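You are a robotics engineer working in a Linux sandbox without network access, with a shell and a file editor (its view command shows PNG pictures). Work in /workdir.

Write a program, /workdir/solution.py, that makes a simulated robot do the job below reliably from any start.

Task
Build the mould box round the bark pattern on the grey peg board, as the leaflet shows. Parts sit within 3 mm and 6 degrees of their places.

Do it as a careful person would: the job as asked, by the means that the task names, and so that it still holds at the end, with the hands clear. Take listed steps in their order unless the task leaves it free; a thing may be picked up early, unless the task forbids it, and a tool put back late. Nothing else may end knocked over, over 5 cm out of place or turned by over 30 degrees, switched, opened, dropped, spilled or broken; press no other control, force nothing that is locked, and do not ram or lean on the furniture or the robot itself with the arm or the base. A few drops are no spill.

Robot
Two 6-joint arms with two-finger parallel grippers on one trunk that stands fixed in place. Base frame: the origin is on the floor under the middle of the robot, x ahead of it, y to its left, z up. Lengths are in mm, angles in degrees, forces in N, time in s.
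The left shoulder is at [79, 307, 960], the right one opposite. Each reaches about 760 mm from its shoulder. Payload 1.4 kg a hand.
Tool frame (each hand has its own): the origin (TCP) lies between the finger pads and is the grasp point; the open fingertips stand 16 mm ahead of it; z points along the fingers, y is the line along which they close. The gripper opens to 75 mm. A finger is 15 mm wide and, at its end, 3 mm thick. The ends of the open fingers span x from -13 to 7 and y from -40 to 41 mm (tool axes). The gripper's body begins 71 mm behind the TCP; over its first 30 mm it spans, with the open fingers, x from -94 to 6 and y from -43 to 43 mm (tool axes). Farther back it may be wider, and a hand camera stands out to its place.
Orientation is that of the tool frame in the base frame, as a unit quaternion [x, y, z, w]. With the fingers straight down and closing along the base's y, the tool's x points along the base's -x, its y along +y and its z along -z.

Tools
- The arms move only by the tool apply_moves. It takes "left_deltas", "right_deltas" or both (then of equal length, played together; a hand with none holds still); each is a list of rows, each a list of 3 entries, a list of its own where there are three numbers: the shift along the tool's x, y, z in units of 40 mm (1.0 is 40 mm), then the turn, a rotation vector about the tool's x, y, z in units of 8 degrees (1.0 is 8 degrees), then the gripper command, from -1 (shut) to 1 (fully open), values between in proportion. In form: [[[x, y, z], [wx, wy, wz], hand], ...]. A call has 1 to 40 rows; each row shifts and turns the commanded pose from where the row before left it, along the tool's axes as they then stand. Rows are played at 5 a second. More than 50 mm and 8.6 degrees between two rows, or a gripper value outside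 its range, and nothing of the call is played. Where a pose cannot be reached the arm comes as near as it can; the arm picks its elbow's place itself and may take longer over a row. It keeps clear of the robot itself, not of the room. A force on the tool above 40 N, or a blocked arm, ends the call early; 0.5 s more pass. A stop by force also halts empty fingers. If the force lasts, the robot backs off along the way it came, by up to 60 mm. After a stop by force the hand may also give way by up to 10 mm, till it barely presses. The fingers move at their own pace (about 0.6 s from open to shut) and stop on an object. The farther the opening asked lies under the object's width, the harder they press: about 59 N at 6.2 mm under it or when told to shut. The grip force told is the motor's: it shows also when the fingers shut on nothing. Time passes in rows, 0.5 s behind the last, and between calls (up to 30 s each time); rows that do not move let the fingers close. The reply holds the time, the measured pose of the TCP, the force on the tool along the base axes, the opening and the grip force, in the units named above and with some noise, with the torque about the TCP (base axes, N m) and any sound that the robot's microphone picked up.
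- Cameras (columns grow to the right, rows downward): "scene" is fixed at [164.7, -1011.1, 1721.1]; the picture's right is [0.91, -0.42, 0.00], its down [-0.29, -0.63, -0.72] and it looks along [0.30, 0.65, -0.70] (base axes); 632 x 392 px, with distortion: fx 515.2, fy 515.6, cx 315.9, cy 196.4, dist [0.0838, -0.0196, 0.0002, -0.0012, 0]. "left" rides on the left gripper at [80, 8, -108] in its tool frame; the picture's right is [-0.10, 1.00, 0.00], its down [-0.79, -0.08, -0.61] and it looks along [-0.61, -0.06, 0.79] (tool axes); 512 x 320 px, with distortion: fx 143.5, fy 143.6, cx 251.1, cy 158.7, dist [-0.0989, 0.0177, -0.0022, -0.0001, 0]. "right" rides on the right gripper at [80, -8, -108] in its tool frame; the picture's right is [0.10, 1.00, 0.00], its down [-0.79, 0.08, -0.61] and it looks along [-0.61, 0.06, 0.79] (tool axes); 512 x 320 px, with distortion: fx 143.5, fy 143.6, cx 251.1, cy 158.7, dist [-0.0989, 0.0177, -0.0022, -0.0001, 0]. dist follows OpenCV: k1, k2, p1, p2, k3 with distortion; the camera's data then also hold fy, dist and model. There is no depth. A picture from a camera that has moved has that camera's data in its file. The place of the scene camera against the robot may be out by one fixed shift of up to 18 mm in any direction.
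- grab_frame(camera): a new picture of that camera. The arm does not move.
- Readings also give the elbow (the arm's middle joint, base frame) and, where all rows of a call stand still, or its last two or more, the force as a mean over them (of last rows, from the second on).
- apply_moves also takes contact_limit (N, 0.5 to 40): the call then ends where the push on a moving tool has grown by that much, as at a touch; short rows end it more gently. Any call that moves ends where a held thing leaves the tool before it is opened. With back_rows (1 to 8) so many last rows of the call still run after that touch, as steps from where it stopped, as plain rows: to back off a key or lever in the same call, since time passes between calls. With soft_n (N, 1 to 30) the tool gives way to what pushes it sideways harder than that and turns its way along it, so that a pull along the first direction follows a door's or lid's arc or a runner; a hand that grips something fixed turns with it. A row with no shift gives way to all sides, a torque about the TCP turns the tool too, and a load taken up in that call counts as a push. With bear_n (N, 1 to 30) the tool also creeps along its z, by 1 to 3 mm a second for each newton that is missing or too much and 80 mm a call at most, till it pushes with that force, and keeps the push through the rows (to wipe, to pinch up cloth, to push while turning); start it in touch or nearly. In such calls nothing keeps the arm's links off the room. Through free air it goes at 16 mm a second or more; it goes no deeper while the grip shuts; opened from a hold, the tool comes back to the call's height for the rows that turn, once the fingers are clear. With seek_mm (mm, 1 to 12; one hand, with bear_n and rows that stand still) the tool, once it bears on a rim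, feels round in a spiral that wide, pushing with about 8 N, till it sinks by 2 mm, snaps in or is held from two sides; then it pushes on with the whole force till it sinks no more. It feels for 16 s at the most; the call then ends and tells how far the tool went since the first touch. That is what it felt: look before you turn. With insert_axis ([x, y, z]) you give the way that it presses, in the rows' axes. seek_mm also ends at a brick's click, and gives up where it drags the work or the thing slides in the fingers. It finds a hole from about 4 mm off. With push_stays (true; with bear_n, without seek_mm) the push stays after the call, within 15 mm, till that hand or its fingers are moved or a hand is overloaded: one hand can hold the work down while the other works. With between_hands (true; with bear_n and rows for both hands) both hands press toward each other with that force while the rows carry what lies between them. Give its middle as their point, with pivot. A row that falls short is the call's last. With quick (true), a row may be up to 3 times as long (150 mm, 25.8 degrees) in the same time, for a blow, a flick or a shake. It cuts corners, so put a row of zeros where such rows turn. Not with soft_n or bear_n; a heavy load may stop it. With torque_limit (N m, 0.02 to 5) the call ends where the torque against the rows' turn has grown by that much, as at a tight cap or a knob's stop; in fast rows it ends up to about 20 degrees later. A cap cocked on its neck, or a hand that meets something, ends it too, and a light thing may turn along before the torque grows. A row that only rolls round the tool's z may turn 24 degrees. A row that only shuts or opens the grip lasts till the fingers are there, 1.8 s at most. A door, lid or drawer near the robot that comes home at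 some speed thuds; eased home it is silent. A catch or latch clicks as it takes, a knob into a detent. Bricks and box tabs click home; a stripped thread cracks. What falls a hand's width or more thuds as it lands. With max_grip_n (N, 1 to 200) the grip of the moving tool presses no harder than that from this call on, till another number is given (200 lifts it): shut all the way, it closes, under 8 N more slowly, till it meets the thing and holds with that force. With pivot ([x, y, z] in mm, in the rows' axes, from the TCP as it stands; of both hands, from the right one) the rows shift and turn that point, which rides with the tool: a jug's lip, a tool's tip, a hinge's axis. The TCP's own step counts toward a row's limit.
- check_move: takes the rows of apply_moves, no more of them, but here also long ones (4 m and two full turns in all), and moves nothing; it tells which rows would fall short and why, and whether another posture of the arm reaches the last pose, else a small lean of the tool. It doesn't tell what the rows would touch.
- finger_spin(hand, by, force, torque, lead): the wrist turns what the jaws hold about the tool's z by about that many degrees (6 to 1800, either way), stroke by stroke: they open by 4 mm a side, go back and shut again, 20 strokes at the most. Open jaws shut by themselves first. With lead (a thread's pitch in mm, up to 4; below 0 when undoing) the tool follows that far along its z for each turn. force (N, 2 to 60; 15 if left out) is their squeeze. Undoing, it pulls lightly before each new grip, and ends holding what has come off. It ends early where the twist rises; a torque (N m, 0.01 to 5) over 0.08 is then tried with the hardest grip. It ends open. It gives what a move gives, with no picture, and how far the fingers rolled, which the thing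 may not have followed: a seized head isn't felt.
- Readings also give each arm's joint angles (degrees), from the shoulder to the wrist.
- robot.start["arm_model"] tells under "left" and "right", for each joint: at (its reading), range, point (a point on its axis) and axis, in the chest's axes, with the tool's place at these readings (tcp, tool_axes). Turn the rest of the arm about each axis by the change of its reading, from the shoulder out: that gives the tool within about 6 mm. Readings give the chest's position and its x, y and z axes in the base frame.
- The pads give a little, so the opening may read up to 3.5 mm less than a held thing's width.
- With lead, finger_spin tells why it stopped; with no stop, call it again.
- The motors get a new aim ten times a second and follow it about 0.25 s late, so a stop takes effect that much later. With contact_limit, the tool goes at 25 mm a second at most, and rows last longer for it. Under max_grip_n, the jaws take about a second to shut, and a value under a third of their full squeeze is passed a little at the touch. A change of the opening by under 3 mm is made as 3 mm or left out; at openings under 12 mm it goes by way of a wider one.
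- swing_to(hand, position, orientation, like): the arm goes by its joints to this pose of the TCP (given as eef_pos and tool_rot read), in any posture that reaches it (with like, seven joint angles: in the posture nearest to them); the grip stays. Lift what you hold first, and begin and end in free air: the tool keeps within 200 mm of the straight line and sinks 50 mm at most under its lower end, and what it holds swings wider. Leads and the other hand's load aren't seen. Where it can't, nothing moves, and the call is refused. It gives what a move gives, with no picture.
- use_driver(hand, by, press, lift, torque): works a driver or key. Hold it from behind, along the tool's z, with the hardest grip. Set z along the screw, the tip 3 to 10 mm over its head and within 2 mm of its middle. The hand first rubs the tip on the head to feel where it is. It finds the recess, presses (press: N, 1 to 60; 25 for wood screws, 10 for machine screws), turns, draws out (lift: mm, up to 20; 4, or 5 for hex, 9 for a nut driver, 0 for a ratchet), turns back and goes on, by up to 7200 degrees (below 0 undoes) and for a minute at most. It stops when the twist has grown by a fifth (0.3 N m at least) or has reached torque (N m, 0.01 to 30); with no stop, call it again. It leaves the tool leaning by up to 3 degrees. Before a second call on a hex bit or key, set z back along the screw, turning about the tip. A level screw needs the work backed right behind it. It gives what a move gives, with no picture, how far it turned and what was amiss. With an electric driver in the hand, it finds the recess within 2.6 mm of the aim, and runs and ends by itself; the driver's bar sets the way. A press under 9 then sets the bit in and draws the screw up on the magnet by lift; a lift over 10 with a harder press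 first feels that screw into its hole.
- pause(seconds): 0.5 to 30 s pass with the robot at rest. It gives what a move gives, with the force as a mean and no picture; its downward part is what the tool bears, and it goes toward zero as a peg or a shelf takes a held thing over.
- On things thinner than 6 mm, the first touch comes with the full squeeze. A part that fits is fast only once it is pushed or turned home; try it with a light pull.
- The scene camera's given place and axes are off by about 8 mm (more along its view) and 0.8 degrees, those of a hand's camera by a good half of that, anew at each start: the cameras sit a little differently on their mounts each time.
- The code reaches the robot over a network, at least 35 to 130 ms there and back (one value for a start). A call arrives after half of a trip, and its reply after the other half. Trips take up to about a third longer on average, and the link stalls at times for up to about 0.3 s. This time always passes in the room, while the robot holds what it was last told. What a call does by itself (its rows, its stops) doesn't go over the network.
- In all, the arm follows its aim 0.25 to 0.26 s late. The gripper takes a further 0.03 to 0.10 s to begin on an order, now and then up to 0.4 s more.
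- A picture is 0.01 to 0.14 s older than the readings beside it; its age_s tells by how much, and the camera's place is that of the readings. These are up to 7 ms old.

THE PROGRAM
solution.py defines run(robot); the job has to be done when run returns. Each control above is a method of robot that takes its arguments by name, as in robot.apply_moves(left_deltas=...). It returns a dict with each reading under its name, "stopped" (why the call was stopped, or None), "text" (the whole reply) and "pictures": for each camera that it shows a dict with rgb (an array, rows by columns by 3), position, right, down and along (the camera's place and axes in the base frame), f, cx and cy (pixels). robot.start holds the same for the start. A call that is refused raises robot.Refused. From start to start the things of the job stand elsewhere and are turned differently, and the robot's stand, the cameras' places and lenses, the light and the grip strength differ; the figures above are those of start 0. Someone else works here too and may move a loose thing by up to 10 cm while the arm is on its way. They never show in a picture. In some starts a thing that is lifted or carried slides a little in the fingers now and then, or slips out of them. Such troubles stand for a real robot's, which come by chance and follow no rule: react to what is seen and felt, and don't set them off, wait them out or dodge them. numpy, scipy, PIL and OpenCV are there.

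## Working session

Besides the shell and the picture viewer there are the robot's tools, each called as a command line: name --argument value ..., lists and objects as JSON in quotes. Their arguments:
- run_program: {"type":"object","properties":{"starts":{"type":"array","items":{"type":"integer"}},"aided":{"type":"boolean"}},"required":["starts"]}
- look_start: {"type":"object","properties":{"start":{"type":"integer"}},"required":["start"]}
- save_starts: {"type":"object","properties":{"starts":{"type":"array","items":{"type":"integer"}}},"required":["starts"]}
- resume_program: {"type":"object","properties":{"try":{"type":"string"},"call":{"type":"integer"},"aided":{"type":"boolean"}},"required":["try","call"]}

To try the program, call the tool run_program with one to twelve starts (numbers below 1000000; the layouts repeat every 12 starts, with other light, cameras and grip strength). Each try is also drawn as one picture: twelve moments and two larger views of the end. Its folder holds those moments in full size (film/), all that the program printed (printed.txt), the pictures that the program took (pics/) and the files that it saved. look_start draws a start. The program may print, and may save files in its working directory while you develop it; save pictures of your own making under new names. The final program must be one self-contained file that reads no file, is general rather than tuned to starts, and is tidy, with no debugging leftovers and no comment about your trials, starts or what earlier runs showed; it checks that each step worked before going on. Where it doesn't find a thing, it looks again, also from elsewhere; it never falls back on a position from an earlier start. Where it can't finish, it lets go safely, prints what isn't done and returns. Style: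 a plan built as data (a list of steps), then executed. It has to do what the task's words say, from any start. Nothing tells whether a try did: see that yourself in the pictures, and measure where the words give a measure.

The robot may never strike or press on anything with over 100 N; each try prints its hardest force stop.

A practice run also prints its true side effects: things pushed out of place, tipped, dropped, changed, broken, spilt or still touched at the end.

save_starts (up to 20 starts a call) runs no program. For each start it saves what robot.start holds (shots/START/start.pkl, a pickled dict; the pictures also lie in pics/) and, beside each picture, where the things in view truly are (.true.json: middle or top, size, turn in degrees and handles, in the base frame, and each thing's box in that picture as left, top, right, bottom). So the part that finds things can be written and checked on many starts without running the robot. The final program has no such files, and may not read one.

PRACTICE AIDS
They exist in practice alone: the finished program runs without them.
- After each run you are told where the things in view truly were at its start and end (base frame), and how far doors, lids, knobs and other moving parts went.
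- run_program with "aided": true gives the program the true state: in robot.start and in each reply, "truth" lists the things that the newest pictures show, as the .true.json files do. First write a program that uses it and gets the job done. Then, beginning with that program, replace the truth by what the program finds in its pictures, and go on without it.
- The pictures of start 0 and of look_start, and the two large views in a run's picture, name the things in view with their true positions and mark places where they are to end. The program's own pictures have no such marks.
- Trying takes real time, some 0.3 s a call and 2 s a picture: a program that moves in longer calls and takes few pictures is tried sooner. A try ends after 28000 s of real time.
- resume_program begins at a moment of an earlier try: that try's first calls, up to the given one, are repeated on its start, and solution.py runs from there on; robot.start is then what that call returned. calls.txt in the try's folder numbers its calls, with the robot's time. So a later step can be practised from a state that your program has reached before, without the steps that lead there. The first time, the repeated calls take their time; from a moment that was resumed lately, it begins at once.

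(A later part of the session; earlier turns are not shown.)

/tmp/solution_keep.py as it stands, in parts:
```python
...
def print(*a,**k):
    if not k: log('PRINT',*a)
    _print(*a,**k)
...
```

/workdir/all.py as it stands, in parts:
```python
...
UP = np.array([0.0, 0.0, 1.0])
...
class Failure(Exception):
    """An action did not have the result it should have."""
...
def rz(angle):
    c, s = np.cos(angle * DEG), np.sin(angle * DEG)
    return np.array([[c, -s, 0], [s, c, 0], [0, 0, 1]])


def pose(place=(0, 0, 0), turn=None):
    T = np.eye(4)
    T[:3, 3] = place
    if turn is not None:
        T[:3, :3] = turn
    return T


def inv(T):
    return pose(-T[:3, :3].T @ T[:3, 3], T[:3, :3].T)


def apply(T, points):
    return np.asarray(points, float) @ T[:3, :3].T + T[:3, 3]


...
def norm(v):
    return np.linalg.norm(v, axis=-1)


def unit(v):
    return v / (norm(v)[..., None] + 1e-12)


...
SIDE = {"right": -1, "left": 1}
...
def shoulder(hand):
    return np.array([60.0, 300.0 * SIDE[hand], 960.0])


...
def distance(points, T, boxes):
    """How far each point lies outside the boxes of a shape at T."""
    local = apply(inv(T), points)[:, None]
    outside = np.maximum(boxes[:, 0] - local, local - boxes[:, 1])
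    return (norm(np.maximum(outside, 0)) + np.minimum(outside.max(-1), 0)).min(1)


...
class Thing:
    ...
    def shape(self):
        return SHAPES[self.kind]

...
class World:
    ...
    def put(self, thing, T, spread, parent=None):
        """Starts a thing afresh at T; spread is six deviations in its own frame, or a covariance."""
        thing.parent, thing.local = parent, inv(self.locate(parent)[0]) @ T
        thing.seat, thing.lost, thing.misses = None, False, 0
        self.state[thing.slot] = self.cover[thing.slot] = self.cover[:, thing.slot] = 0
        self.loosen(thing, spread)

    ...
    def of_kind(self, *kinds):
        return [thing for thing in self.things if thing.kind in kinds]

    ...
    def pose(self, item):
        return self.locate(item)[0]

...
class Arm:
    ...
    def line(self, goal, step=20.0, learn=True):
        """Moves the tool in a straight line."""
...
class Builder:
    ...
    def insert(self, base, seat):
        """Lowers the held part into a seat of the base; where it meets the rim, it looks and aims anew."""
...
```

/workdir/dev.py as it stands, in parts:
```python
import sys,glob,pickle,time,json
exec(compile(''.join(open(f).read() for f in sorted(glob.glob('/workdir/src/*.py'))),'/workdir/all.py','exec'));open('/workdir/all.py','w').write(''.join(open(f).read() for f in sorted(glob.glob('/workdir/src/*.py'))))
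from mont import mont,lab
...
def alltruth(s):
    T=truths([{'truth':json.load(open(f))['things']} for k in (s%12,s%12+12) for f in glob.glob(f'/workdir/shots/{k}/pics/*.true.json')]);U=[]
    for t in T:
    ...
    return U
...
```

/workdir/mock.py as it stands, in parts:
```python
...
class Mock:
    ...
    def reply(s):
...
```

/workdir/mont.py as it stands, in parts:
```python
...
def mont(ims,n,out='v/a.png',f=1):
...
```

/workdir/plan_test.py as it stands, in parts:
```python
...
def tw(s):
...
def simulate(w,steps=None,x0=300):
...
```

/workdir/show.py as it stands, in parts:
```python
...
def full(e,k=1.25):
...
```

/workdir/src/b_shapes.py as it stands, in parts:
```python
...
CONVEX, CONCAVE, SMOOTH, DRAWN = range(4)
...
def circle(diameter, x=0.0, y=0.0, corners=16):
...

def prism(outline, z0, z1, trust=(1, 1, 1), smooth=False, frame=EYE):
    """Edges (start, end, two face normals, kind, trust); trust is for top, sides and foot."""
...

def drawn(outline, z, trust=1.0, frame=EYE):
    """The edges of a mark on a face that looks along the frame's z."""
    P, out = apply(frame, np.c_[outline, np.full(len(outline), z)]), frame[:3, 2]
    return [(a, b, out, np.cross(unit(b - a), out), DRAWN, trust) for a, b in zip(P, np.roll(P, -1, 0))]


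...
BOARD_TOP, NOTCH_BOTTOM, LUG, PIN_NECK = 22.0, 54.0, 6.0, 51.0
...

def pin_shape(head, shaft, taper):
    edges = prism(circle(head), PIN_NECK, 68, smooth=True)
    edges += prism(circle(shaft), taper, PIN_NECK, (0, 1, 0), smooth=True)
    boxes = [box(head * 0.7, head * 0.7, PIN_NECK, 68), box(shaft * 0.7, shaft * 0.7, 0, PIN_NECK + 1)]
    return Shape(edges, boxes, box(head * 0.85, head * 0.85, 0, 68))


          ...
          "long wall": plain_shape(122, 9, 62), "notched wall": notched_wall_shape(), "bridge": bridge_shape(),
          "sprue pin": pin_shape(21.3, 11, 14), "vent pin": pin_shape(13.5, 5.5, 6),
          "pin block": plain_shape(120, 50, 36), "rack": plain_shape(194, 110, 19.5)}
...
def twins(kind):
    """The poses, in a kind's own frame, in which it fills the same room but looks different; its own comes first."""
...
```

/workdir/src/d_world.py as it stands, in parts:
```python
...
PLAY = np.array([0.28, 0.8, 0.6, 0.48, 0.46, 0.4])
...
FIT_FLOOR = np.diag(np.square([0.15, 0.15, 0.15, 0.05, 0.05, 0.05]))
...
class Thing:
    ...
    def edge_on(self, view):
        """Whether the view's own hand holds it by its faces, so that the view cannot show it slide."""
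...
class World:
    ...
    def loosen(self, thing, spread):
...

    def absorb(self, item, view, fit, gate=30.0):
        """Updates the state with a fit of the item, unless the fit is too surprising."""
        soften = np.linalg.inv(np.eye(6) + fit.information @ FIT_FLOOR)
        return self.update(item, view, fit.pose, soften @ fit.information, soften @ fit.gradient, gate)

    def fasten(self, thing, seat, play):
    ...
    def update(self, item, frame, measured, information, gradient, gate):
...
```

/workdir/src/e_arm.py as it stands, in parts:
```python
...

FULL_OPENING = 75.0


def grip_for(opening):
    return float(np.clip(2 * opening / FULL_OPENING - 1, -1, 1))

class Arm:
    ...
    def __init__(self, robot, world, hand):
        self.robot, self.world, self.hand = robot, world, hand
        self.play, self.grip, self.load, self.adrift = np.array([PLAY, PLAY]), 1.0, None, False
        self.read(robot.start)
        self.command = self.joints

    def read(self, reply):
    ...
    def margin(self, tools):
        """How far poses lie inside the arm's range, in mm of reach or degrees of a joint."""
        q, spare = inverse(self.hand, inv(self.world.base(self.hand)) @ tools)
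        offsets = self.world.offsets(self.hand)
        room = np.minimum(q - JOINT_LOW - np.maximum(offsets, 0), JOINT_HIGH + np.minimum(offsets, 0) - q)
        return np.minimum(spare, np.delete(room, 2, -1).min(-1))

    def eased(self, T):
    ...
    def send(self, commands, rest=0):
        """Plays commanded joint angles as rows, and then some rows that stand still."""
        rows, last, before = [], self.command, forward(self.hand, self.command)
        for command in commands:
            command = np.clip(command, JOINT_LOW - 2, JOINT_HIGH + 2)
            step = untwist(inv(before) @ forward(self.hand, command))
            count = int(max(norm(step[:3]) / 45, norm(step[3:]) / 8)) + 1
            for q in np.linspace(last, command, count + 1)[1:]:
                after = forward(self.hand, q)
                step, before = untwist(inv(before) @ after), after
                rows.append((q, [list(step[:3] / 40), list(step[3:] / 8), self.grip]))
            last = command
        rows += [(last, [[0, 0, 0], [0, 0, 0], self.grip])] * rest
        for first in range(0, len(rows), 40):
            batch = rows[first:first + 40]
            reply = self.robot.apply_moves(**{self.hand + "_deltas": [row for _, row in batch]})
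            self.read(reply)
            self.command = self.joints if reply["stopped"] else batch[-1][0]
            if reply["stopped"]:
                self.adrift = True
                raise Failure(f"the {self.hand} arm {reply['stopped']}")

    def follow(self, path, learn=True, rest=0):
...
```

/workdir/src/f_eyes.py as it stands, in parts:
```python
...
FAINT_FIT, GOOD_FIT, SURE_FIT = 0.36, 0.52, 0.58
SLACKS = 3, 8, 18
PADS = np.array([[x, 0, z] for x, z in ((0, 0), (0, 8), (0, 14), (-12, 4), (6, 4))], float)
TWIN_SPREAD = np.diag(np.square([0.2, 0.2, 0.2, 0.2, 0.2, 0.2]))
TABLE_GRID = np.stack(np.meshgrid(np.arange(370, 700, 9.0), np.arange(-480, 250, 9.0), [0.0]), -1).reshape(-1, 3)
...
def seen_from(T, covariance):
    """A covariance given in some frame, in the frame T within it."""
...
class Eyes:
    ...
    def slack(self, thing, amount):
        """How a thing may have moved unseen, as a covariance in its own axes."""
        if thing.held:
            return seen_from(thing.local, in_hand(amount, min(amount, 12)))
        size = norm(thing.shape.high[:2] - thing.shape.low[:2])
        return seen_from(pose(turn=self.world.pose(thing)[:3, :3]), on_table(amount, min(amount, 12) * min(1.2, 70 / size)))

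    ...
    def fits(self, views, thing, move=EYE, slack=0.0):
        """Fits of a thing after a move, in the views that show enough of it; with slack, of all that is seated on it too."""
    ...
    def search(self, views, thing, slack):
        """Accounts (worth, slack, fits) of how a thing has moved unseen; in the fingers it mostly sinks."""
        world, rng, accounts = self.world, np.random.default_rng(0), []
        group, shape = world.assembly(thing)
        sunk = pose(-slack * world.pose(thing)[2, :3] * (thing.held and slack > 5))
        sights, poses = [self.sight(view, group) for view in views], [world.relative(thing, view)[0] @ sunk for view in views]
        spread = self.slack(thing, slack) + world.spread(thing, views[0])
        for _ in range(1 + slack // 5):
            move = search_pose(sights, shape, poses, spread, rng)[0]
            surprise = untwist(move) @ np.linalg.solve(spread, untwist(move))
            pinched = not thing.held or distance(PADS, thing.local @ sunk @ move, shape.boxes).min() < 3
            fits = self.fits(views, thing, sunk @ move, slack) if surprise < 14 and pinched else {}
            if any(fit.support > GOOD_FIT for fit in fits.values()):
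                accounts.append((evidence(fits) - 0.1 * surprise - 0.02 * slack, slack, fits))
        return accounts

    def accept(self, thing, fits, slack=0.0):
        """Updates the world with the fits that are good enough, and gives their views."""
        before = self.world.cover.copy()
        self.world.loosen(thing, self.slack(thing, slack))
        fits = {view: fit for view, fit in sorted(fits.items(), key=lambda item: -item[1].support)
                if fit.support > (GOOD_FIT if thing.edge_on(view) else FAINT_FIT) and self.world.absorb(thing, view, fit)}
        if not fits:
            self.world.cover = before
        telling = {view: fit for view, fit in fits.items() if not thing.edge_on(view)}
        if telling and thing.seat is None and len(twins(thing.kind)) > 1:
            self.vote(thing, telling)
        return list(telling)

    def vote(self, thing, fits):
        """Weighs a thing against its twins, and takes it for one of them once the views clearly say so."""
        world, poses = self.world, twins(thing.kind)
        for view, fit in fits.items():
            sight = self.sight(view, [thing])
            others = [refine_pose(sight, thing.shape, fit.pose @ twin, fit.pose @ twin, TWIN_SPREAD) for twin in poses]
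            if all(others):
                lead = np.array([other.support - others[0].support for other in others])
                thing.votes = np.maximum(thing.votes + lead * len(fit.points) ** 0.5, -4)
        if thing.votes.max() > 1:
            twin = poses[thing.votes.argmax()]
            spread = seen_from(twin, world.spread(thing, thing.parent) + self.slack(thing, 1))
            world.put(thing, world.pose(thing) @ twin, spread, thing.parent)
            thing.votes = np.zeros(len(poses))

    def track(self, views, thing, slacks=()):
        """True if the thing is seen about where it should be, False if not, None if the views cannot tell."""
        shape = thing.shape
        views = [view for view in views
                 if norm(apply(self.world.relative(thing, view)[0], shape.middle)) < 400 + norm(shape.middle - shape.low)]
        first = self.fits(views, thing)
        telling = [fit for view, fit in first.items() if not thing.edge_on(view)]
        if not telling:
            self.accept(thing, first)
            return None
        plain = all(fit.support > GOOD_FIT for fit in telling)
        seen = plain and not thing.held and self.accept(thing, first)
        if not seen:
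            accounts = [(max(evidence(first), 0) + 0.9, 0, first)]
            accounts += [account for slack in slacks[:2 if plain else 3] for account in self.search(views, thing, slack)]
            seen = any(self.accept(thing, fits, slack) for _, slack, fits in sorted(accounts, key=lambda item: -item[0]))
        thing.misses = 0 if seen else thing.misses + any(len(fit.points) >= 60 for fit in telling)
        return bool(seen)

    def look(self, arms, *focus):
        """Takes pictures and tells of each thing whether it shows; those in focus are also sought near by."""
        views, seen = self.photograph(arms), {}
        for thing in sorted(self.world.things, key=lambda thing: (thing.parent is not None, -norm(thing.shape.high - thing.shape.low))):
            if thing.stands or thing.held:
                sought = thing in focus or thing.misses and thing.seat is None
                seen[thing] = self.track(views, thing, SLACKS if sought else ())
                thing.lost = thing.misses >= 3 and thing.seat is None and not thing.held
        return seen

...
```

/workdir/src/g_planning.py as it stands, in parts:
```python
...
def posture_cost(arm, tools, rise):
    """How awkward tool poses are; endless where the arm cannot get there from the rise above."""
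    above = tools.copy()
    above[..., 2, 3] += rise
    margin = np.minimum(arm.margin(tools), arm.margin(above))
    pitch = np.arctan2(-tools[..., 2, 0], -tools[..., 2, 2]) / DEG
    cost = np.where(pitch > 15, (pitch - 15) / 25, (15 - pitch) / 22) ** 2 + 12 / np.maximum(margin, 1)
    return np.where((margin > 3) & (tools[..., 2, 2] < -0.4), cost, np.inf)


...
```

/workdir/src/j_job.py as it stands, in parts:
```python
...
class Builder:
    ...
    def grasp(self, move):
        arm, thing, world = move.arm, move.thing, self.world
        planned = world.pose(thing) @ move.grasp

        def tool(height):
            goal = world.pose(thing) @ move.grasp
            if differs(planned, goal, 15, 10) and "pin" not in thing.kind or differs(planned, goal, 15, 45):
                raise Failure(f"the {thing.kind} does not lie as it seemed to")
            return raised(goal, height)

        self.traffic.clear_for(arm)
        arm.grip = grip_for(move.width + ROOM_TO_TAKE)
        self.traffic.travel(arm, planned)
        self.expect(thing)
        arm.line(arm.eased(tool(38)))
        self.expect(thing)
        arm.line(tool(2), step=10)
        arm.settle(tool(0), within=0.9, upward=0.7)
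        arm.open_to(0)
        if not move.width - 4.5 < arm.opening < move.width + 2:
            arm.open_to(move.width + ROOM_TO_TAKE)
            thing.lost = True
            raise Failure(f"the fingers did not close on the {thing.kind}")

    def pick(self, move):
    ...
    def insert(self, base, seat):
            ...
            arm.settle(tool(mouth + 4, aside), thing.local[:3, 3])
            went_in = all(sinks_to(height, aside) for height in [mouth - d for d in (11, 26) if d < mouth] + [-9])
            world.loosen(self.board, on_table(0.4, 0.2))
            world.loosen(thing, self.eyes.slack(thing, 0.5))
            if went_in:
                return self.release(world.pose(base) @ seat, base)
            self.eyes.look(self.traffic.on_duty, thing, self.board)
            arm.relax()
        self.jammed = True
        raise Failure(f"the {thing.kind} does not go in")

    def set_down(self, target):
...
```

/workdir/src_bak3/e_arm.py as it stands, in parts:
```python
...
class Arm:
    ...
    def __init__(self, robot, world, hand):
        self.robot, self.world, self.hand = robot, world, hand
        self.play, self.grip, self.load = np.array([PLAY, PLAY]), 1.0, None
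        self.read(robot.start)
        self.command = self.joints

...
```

```bash
cd /workdir && cp -r src src_bak4 && python3 - <<'E'
import re
def sub(f,a,b,n=1):
    p='/workdir/src/'+f;s=open(p).read();assert s.count(a)>=1,(f,a);open(p,'w').write(s.replace(a,b) if n==0 else s.replace(a,b,n))
# pins with tips
sub('b_shapes.py','''def drawn(''','''def spindle(profile):
    """The flanks of a round body, from (diameter, height) pairs that go upward, and the rim of its foot."""
    edges = []
    for (d0, z0), (d1, z1) in zip(profile, profile[1:]):
        low, high = np.c_[circle(d0), np.full(16, z0)], np.c_[circle(d1), np.full(16, z1)]
        normals = unit(np.cross(np.roll(low, -1, 0) - low, high - low))
        edges += [(low[i], high[i], normals[i - 1], normals[i], SMOOTH, 1) for i in range(16)]
        edges += [(low[i - 2], low[i], -UP, normals[i - 1], CONVEX, 1.5) for i in range(0, 16, 2) if z0 == profile[0][1]]
    return edges


def drawn(''')
sub('b_shapes.py','''def pin_shape(head, shaft, taper):
    edges = prism(circle(head), PIN_NECK, 68, smooth=True)
    edges += prism(circle(shaft), taper, PIN_NECK, (0, 1, 0), smooth=True)
''','''def pin_shape(head, shaft):
    edges = prism(circle(head), PIN_NECK, 68, smooth=True)
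    edges += spindle([(0.55 * shaft, 0.3), (0.84 * shaft, 6), (shaft, 13), (shaft, PIN_NECK)])
''')
sub('b_shapes.py','pin_shape(21.3, 11, 14), "vent pin": pin_shape(13.5, 5.5, 6)','pin_shape(21.3, 11.2), "vent pin": pin_shape(13.5, 5.5)')
# absorb with a floor
sub('d_world.py','''    def absorb(self, item, view, fit, gate=30.0):
        """Updates the state with a fit of the item, unless the fit is too surprising."""
        soften = np.linalg.inv(np.eye(6) + fit.information @ FIT_FLOOR)
        return self.update(item, view, fit.pose, soften @ fit.information, soften @ fit.gradient, gate)
''','''    def absorb(self, item, view, fit, doubt=0.0):
        """Updates the state with a fit of the item, unless the fit is too surprising; doubt is a covariance."""
        soften = np.linalg.inv(np.eye(6) + fit.information @ (FIT_FLOOR + doubt))
        return self.update(item, view, fit.pose, soften @ fit.information, soften @ fit.gradient, 30)
''')
sub('f_eyes.py','''            if any(fit.support > GOOD_FIT for fit in fits.values()):''','''            if any(fit.support > GOOD_FIT and not thing.edge_on(view) for view, fit in fits.items()):''')
a=open('/workdir/src/f_eyes.py').read()
i,j=a.index('    def accept('),a.index('    def vote(')
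a=a[:i]+'''    def accept(self, thing, fits, slack=0.0):
        """Updates the world with the fits that are good enough; the holder's own view comes last and counts less."""
        world, before, telling = self.world, self.world.cover.copy(), {}
        world.loosen(thing, self.slack(thing, slack))
        for view, fit in sorted(fits.items(), key=lambda item: (item[0].arm is thing.parent, -item[1].support)):
            doubt = seen_from(thing.local, OWN_VIEW_DOUBT) * (view.arm is thing.parent)
            if not thing.edge_on(view):
                if fit.support > FAINT_FIT and world.absorb(thing, view, fit, doubt):
                    telling[view] = fit
            elif fit.support > GOOD_FIT and (telling or not slack):
                world.absorb(thing, view, fit, doubt)
        if slack and not telling:
            world.cover = before
        if telling and thing.seat is None and len(twins(thing.kind)) > 1:
            self.vote(thing, telling)
        return bool(telling)

'''+a[j:]
a=a.replace('''        seen = plain and not thing.held and self.accept(thing, first)
''','''        watched = thing.held and any(view.arm is not thing.parent for view in first)
        seen = plain and not watched and self.accept(thing, first)
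''').replace('''                sought = thing in focus or thing.misses and thing.seat is None
                seen[thing] = self.track(views, thing, SLACKS if sought else ())
''','''                seen[thing] = self.track(views, thing, SLACKS if thing in focus else ())
''').replace('''TWIN_SPREAD =''','''OWN_VIEW_DOUBT = np.diag(np.square([0.7, 0, 0.7, 0, 1.5, 0]))
TWIN_SPREAD =''').replace('return bool(seen)','return seen')
open('/workdir/src/f_eyes.py','w').write(a)
# trunk
sub('e_arm.py','''FULL_OPENING = 75.0
''','''FULL_OPENING = 75.0
# The hand's corners and its camera, the room they need, and the front and top of the robot's trunk.
BULGES = np.array([[-94, -48, -71], [-94, 48, -71], [6, -48, -71], [6, 48, -71], [80, 0, -108]], float)
BULGE_ROOM, TRUNK_FRONT, TRUNK_TOP = np.array([15, 15, 15, 15, 32]), 168, 854
''')
sub('e_arm.py','''        return np.minimum(spare, np.delete(room, 2, -1).min(-1))
''','''        bulges = tools[..., :3, :3] @ BULGES.T + tools[..., :3, 3:]
        clear = np.maximum(bulges[..., 0, :] - TRUNK_FRONT, bulges[..., 2, :] - TRUNK_TOP) - BULGE_ROOM
        return np.minimum(np.minimum(spare, clear.min(-1)), np.delete(room, 2, -1).min(-1))

    def setbacks_near(self, tools):
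        """How often something went wrong with the tool about in these poses."""
        return sum((norm(tools[..., :3, 3] - T[:3, 3]) < 60) & ((tools[..., :3, :3] * T[:3, :3]).sum((-1, -2)) > 2.95)
                   for T in self.setbacks)
''')
sub('e_arm.py','''        self.play, self.grip, self.load, self.adrift = np.array([PLAY, PLAY]), 1.0, None, False
''','''        self.play, self.grip, self.load = np.array([PLAY, PLAY]), 1.0, None
        self.adrift, self.setbacks = False, []
''')
sub('e_arm.py','''            self.command = self.joints if reply["stopped"] else batch[-1][0]
            if reply["stopped"]:
                self.adrift = True
                raise Failure(f"the {self.hand} arm {reply['stopped']}")
''','''            self.command = batch[-1][0]
            if reply["stopped"] or "would meet the robot" in reply["text"]:
                self.command, self.adrift = self.joints, True
                self.setbacks.append(self.tool)
                raise Failure(f"the {self.hand} arm {reply['stopped'] or 'came too near the robot itself'}")
''')
sub('g_planning.py','''    cost = np.where(pitch > 15, (pitch - 15) / 25, (15 - pitch) / 22) ** 2 + 12 / np.maximum(margin, 1)
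''','''    cost = np.where(pitch > 15, (pitch - 15) / 25, (15 - pitch) / 22) ** 2 + 12 / np.maximum(margin, 1)
    cost = cost + 8 * arm.setbacks_near(tools)
''')
sub('j_job.py','''        self.jammed = True
''','''        self.jammed = True
        arm.setbacks.append(arm.tool)
''')
sub('j_job.py','''            thing.lost = True
            raise Failure(f"the fingers did not''','''            thing.lost = True
            arm.setbacks.append(arm.tool)
            raise Failure(f"the fingers did not''')
E
cat plan_test.py reloc.py /tmp/l4.py
```

```text
from dev import *
class PArm(Arm):
    def __init__(s,w,h): s.world,s.hand,s.load=w,h,None
def tw(s):
    w=World()
    def add(k,T): w.add(k);w.put(w.things[-1],T,[1]*6)
    for t in alltruth(s): add(KIND[t['name']],truth_pose(t))
    if not w.of_kind('rack'):
        P=[w.pose(t) for t in w.of_kind('long wall','notched wall')];add('rack',pose([*np.mean([p[:2,3] for p in P],0),740],P[0][:3,:3]@rz(90)))
    if not w.of_kind('pin block'): add('pin block',w.pose(w.of_kind('vent pin')[0])@pose([-30,0,-5]))
    return w
def simulate(w,steps=None,x0=300):
    arms=[PArm(w,h) for h in SIDE];B=w.of_kind('board')[0];out=[];ok=True
    for kind,(bs,sts) in SEATS.items():
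        st=Thing(kind,None);base=w.of_kind(bs)[0];seats=[w.pose(base)@x for x in sts]
        for n in range(4*len(seats)+1):
            p=Planner(w,arms,lambda P:P[:,0]>x0);things=[t for t in w.of_kind(st.kind) if t.parent is None]
            if not things or not seats: break
            m=p.next_move(things,seats)
            if m is NO_MOVE:
                out.append(st.kind+' FAIL');ok=False
                for t,x in zip(things,seats): w.put(t,x,[1]*6,base)
                break
            pit=lambda tl:np.degrees(np.arctan2(-tl[2,0],-tl[2,2]))
            out.append('%s%s%s%.0f,z%.0f/%.0f'%(st.kind[0],m.arm.hand[0].upper(),'' if m.seats else '*%.0f>'%pit(w.pose(m.thing)@m.grasp),pit(m.target@m.grasp),m.grasp[2,3],m.cost))
            w.put(m.thing,m.target,[1]*6,base if m.seats else None);seats=[x for x in seats if not m.seats or norm(apply(x,m.thing.shape.middle)-apply(m.target,m.thing.shape.middle))>5]
        else: ok=False;out.append('LOOP')
    return ok,out
if __name__=='__main__':
  for s in map(int,sys.argv[1:] or range(12)):
    t0=time.time();print(s,' '.join(simulate(tw(s))[1]),'%.0fs'%(time.time()-t0),flush=True)
from plan_test import *
for s in map(int,sys.argv[1:]):
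    t0=time.time();w=tw(s);B=w.of_kind('board')[0];T=w.pose(B);arms=[PArm(w,h) for h in SIDE];p=Planner(w,arms,lambda P:P[:,0]>300)
    b=p.berth(B,[(k,[T@x for x in sts]) for k,(bs,sts) in SEATS.items() if bs=='board']);print(s,untwist(inv(T)@b),b[:2,3]-T[:2,3],'%.0fs'%(time.time()-t0))
    if norm(b-T).max()>1e-6:
        m=p.handle(B,b);print('   ',m.cost,m.arm.hand,(T@m.grasp)[:3,3]);w.put(B,b,[1]*6);print('   ',simulate(w),flush=True)
import sys;sys.path.insert(0,'/workdir')
from plan_test import *
w=tw(4);arms=[PArm(w,h) for h in SIDE];B=w.of_kind('board')[0];T=w.pose(B)
b=pose(T[:3,3]+[-33.7,28.3,0],rz(26)@T[:3,:3]);w.put(B,b,[1]*6)
p=Planner(w,arms,lambda P:P[:,0]>300)
pit=lambda tl:np.degrees(np.arctan2(-tl[2,0],-tl[2,2]))
t=w.of_kind('pattern')[0];s=b@SEATS['pattern'][1][0]
L=p.leaves(t,s);print([(m.arm.hand[0],'%.0f'%pit(s@m.grasp),round(m.cost,1),m.grasp[2,3].round()) for m in L][:20])
K=p.takes(t);print(len(p.detours(K,L)))
print([len(p.free_spots(t.shape,SIDES[0],2)[0])])
p2=p.with_parts([('post',b@x) for x in SEATS['post'][1]])
t=w.of_kind('notched wall')[0]
for x in SEATS['notched wall'][1]:
    s=b@x;L=p2.leaves(t,s);print(s[:3,3],[(m.arm.hand[0],'%.0f'%pit(s@m.grasp),round(m.cost,1),m.grasp[:3,3].round()) for m in L][:8]);print(len(p2.detours(p2.takes(t),L)) if L else None)
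g,r=p.free_room();print((r[1:-1,1:-1][::2,::2]/10).astype(int).T[:,::-1])
```

```bash
cd /workdir && export OMP_NUM_THREADS=1 OPENBLAS_NUM_THREADS=1 && sed -i 's/def __init__(s,w,h): s.world,s.hand,s.load=w,h,None/def __init__(s,w,h): s.world,s.hand,s.load,s.setbacks=w,h,None,[]/' plan_test.py && (python3 plan_test.py 1 8 10 9 0 3 > /tmp/p1.txt & python3 /tmp/l4.py | cut -c1-400; python3 plan_test.py 5 7 11; wait; cat /tmp/p1.txt); python3 - <<'E'
import sys;sys.path.insert(0,'/workdir')
from plan_test import *
for t in alltruth(4): print(t['name'],t['centre'],t['yaw'])
E
```

```text
[]
5 pL30,z22/5 pR25,z36/2 pR30,z36/2 pL30,z36/4 pR50,z36/7 nL30,z34/3 nR40,z45/5 lL30,z47/4 lL55,z47/8 bR15,z21/2 sR40,z70/5 vR20,z72/3 31s
7 pL20,z23/2 pR15,z36/2 pR35,z36/3 pR35,z62/6 pR50,z36/6 nL25,z34/2 nL30,z34/3 lL20,z47/3 lL45,z47/7 bR30,z22/3 sR35,z71/4 vR30,z71/4 36s
11 pL35,z21/4 pR25,z36/2 pR15,z36/2 pR30,z36/3 pR50,z36/6 nR25,z34/3 nR45,z50/7 lL35,z47/4 lL45,z47/6 bR10,z21/2 sR15,z72/3 vR15,z72/3 32s
1 pR15,z21/2 pR15,z36/1 pR25,z36/2 pR40,z36/4 pR40,z36/4 nL25,z34/3 nR40,z45/5 lL30,z47/3 lL50,z47/7 bR15,z21/2 sR15,z72/2 vR15,z72/3 39s
8 pR25,z23/2 pR20,z36/2 pR15,z36/2 pR15,z36/2 pR25,z36/2 nL25,z34/3 nR35,z45/4 lL25,z47/3 lL35,z47/4 bR10,z21/2 sR15,z72/2 vR15,z72/3 29s
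10 pR10,z22/2 pL30,z36/3 pR15,z36/2 pR15,z36/2 pR20,z36/2 nR25,z34/3 nL25,z34/3 lL30,z47/3 lR30,z47/4 bR10,z21/2 sR15,z72/3 vR15,z72/3 33s
9 pR15,z21/2 pR15,z36/1 pR15,z36/2 pR20,z36/2 pR25,z36/2 nL*15>15,z36/11 nR25,z34/2 nL*15>15,z36/11 nR25,z34/2 lL40,z47/5 lL50,z47/7 bR15,z21/2 sR20,z72/3 vR15,z72/3 31s
0 pR15,z21/2 pR40,z36/4 pR45,z36/5 pR15,z36/2 pR60,z49/10 nL40,z45/5 nR45,z50/6 lL40,z47/5 lR55,z47/10 bR10,z21/2 sR40,z70/7 vR15,z72/3 30s
3 pL35,z21/5 pR35,z36/3 pR15,z36/2 pR20,z36/2 pR35,z36/3 nL30,z34/3 nR40,z45/5 lL35,z47/4 lR50,z47/8 bR25,z20/3 sL55,z69/8 vR15,z72/3 29s
peg board [627.0, 35.0, 762.0] 5.0
corner post [640.0, -259.0, 773.0] 49.0
corner post [467.0, -7.0, 773.0] 67.0
corner post [521.0, -331.0, 773.0] 121.0
corner post [752.0, -262.0, 773.0] -56.0
long mould wall [586.0, 332.0, 777.0] -25.0
notched mould wall [565.0, 287.0, 777.0] -25.0
long mould wall [544.0, 241.0, 777.0] -25.0
notched mould wall [523.0, 196.0, 777.0] -25.0
bark pattern [388.0, 286.0, 749.0] 76.0
wooden bridge [667.0, -92.0, 750.0] 178.0
sprue pin [553.0, -174.0, 774.0] -82.0
vent pin [416.0, -152.0, 779.0] -85.0Traceback (most recent call last):
  File "/tmp/l4.py", line 9, in <module>
    K=p.takes(t);print(len(p.detours(K,L)))
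                           ~~~~~~~~~^^^^^
  File "/workdir/all.py", line 1432, in detours
    total, moves = there.min(0) + onward.min(0) + room, []
                                  ~~~~~~~~~~^^^
    return umr_minimum(a, axis, None, out, keepdims, initial, where)
ValueError: zero-size array to reduction operation minimum which has no identity
```

look_start --start 4

```text
clock: 0.0
left_eef_pos: [254.7, 473.3, 961.7]
left_tool_rot: [-0.003, 1.0, 0.007, -0.002]
left_force: [0.7, -0.2, 0.5]
left_torque: [0.0, 0.0, -0.03]
left_gripper_width: 75.0
left_grip_force: 0.0
left_joint angles: [-35.6, 4.8, 0.0, 103.8, 71.1, 90.7, -35.3]
left_elbow: [95.0, 324.9, 1223.1]
right_eef_pos: [269.5, -451.2, 960.9]
right_tool_rot: [0.002, 1.0, -0.002, -0.004]
right_force: [-0.3, -0.5, 0.5]
right_torque: [0.01, 0.02, -0.03]
right_gripper_width: 75.0
right_grip_force: 0.0
right_joint angles: [-30.5, 5.5, 0.0, 103.2, 71.6, 90.5, -30.4]
right_elbow: [99.0, -323.0, 1222.9]
chest position: [-0.1, 0.0, 959.8]
chest axes: [[1.0, -0.0004, 0.0], [0.0004, 1.0, 0.0], [0.0, 0.0, 1.0]]
pictures: runs/021_start4/pics/000_scene.png, runs/021_start4/pics/000_right.png, runs/021_start4/pics/000_left.png
```

View /workdir/runs/021_start4/pics/000_scene.png

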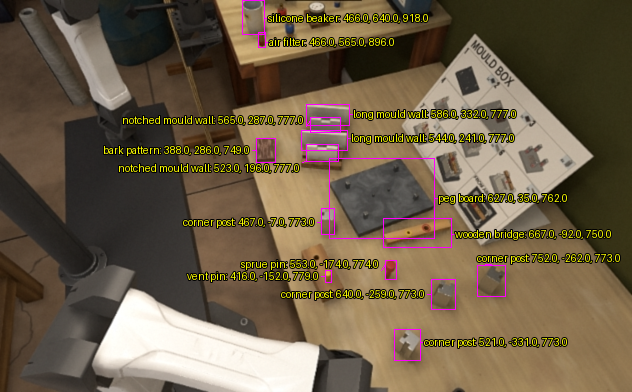

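```bash
cd /workdir && export OMP_NUM_THREADS=1 OPENBLAS_NUM_THREADS=1 && cat > /tmp/lay.py <<'E'
import sys;sys.path.insert(0,'/workdir')
from plan_test import *
ims=[]
def draw(w,title):
    im=np.full((420,560,3),255,np.uint8);P=lambda p:(int(230-p[1]*.5),int(480-p[0]*.5-40))
    P=lambda p:(int(250-p[1]*.48),int(470-p[0]*.52))
    for h in SIDE:
        c=shoulder(h);cv2.polylines(im,[np.array([P(c+700*rz(a)[:,0]) for a in range(-90,91,5)])],False,(200,200,200))
    for x in (300,500,700): cv2.line(im,P([x,500]),P([x,-640]),(235,235,235))
    cv2.line(im,P([100,0]),P([900,0]),(235,235,235))
    for t in w.things:
        T=w.pose(t);lo,hi=t.shape.low,t.shape.high
        q=apply(T,[[lo[0],lo[1],0],[hi[0],lo[1],0],[hi[0],hi[1],0],[lo[0],hi[1],0]])
        cv2.polylines(im,[np.array([P(p) for p in q])],True,{'board':(0,0,0),'post':(200,0,0),'sprue pin':(0,0,255),'vent pin':(0,180,220),'pattern':(0,120,0),'bridge':(0,100,200)}.get(t.kind,(130,130,130)),1)
    return lab(im,title)
if __name__=='__main__':
  for s in range(12):
    w=tw(s);ims.append(draw(w,str(s)))
    gaps=[]
    G=[t for t in w.things if t.kind in('board','post','pattern','bridge','rack','pin block')]
    for a in G:
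        gaps.append(min(distance(apply(w.pose(a),a.shape.skin)*[1,1,0]+[0,0,748],w.pose(b),b.shape.bulk[None]).min() for b in G if b is not a))
    print(s,' '.join('%s:%.0f/%.0f'%(t.kind[:3],min(norm((w.pose(t)[:3,3]-shoulder(h))[:2]) for h in SIDE),g) for t,g in zip(G,gaps)))
  mont(ims,3)
E
python3 /tmp/lay.py
```

```text
0 boa:443/31 pos:626/76 pos:619/73 pos:714/76 pos:416/32 pat:430/50 bri:349/31 rac:522/50 pin:457/42
1 boa:351/54 pos:441/62 pos:571/114 pos:611/89 pos:568/139 pat:365/98 bri:301/20 rac:521/89 pin:330/20
2 boa:531/30 pos:537/23 pos:387/21 pos:373/21 pos:653/72 pat:355/30 bri:296/30 rac:537/64 pin:490/22
3 boa:476/20 pos:581/20 pos:531/104 pos:323/53 pos:587/26 pat:368/22 bri:560/34 rac:503/22 pin:374/33
4 boa:626/23 pos:581/70 pos:501/38 pos:462/105 pos:693/71 pat:328/72 bri:642/23 rac:496/38 pin:396/47
5 boa:497/16 pos:327/47 pos:561/59 pos:657/75 pos:581/84 pat:332/64 bri:452/44 pin:347/44 rac:499/16
6 boa:574/27 pos:357/43 pos:611/46 pos:389/42 pos:636/27 pat:480/26 bri:518/27 rac:502/26 pin:449/28
7 boa:522/19 pos:497/23 pos:544/69 pos:617/29 pos:408/19 pat:372/42 bri:475/23 pin:361/50 rac:510/35
8 boa:327/26 pos:493/22 pos:500/67 pos:557/46 pos:481/28 pat:474/22 bri:266/38 rac:496/46 pin:365/38
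9 boa:461/52 pos:363/43 pos:439/43 pos:255/38 pos:536/59 pat:362/75 bri:232/38 rac:518/62 pin:370/58
10 boa:371/28 pos:227/41 pos:395/39 pos:507/38 pos:489/52 pat:427/30 bri:310/39 rac:510/28 pin:448/54
11 boa:434/25 pos:495/25 pos:559/39 pos:662/94 pos:587/45 pat:332/44 bri:303/60 rac:492/25 pin:432/25
```

View /workdir/v/a.png

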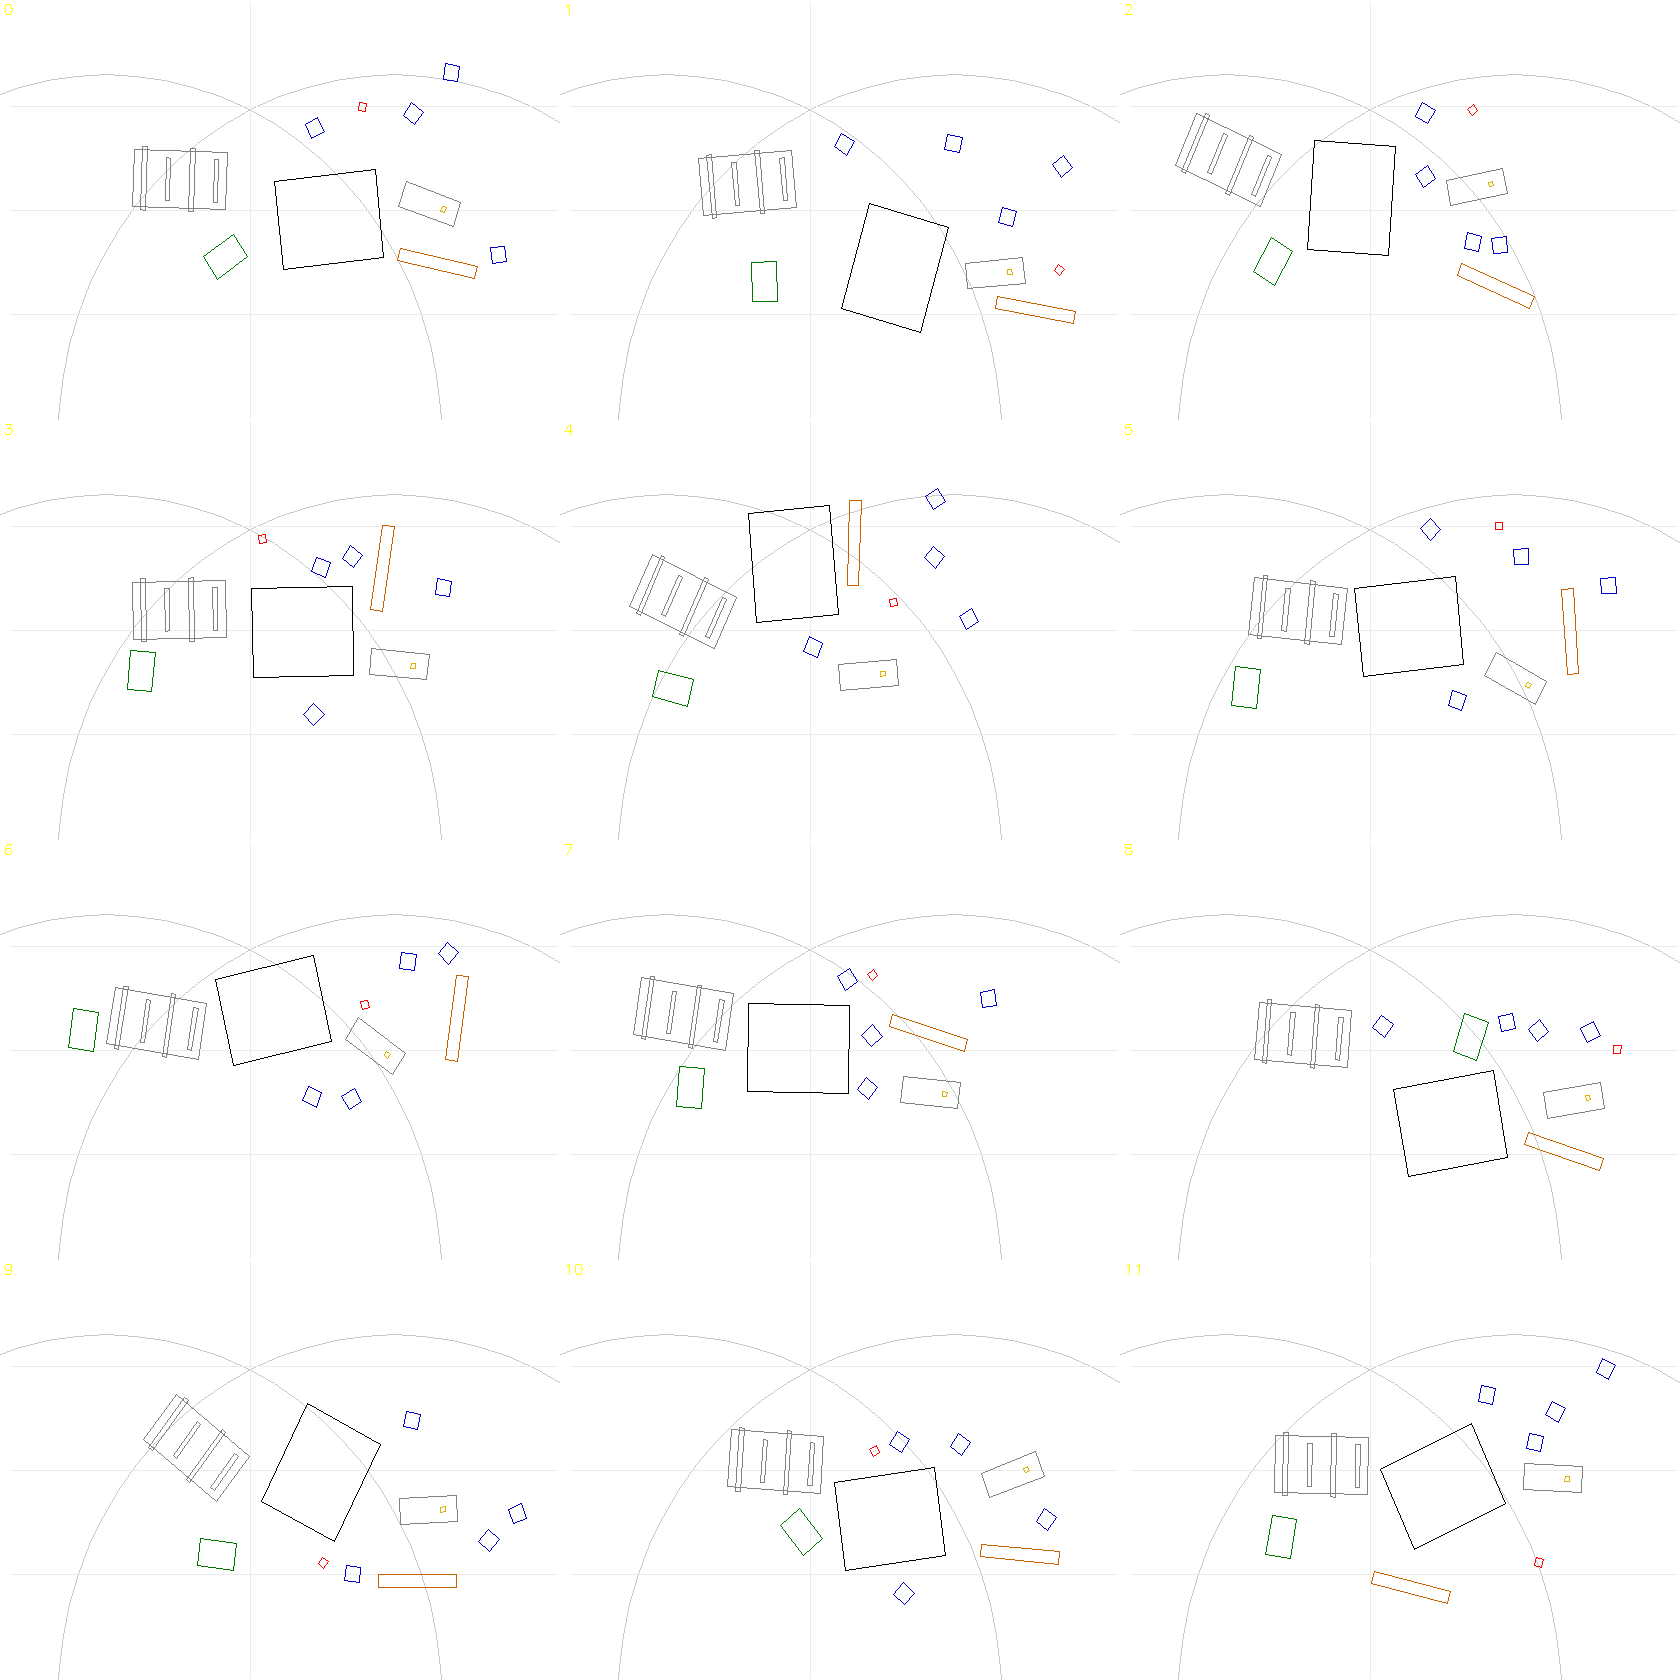

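```bash
cd /workdir && export OMP_NUM_THREADS=1 OPENBLAS_NUM_THREADS=1 && cat > /tmp/l4b.py <<'E'
import sys;sys.path.insert(0,'/workdir')
from plan_test import *
for sh,tu in eval(sys.argv[1]):
    w=tw(4);B=w.of_kind('board')[0];T=w.pose(B)
    P=min(w.of_kind('post'),key=lambda t:w.pose(t)[0,3]);w.put(P,pose([380,-330,740],rz(10)),[1]*6)
    w.put(B,pose(T[:3,3]+[*sh,0],rz(tu)@T[:3,:3]),[1]*6);print(sh,tu,' '.join(simulate(w)[1]),flush=True)
E
python3 /tmp/l4b.py "[((-44,0),26),((-34,28),26)]" & python3 /tmp/l4b.py "[((-44,0),-26),((-42,15),20)]"; wait
```

```text
(-44, 0) 26 pL40,z20/6 pR35,z36/3 pR55,z60/9 pR60,z49/11 pR*15>15,z36/15 pL55,z36/8 nL30,z34/3 notched wall FAIL lL35,z47/4 lL*15>15,z47/13 lR40,z31/4 bR35,z21/5 sL55,z69/8 vL35,z71/4
(-44, 0) -26 pL30,z22/3 pR*15>15,z36/12 pL45,z36/5 pR50,z57/8 pR45,z36/5 pR60,z60/12 nL*15>15,z45/12 nR35,z34/4 notched wall FAIL lL35,z47/4 lL35,z47/4 bridge FAIL sR40,z70/5 vL40,z70/5
(-34, 28) 26 pL40,z20/5 pR35,z36/3 pR*20>20,z36/11 pR25,z36/8 pL65,z57/13 pR*60>60,z49/20 pL35,z36/4 nL25,z34/3 notched wall FAIL lL30,z47/4 lL*15>15,z47/14 lR45,z31/5 bR40,z21/5 sL55,z69/8 vL35,z71/4
(-42, 15) 20 pL35,z21/4 pR*15>15,z36/11 pL40,z36/4 pR35,z36/3 pR60,z49/11 pR*15>15,z36/17 pL60,z49/10 nL25,z34/3 notched wall FAIL lL30,z47/4 lL60,z54/11 bR40,z21/5 sL55,z69/8 vL30,z71/4
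```

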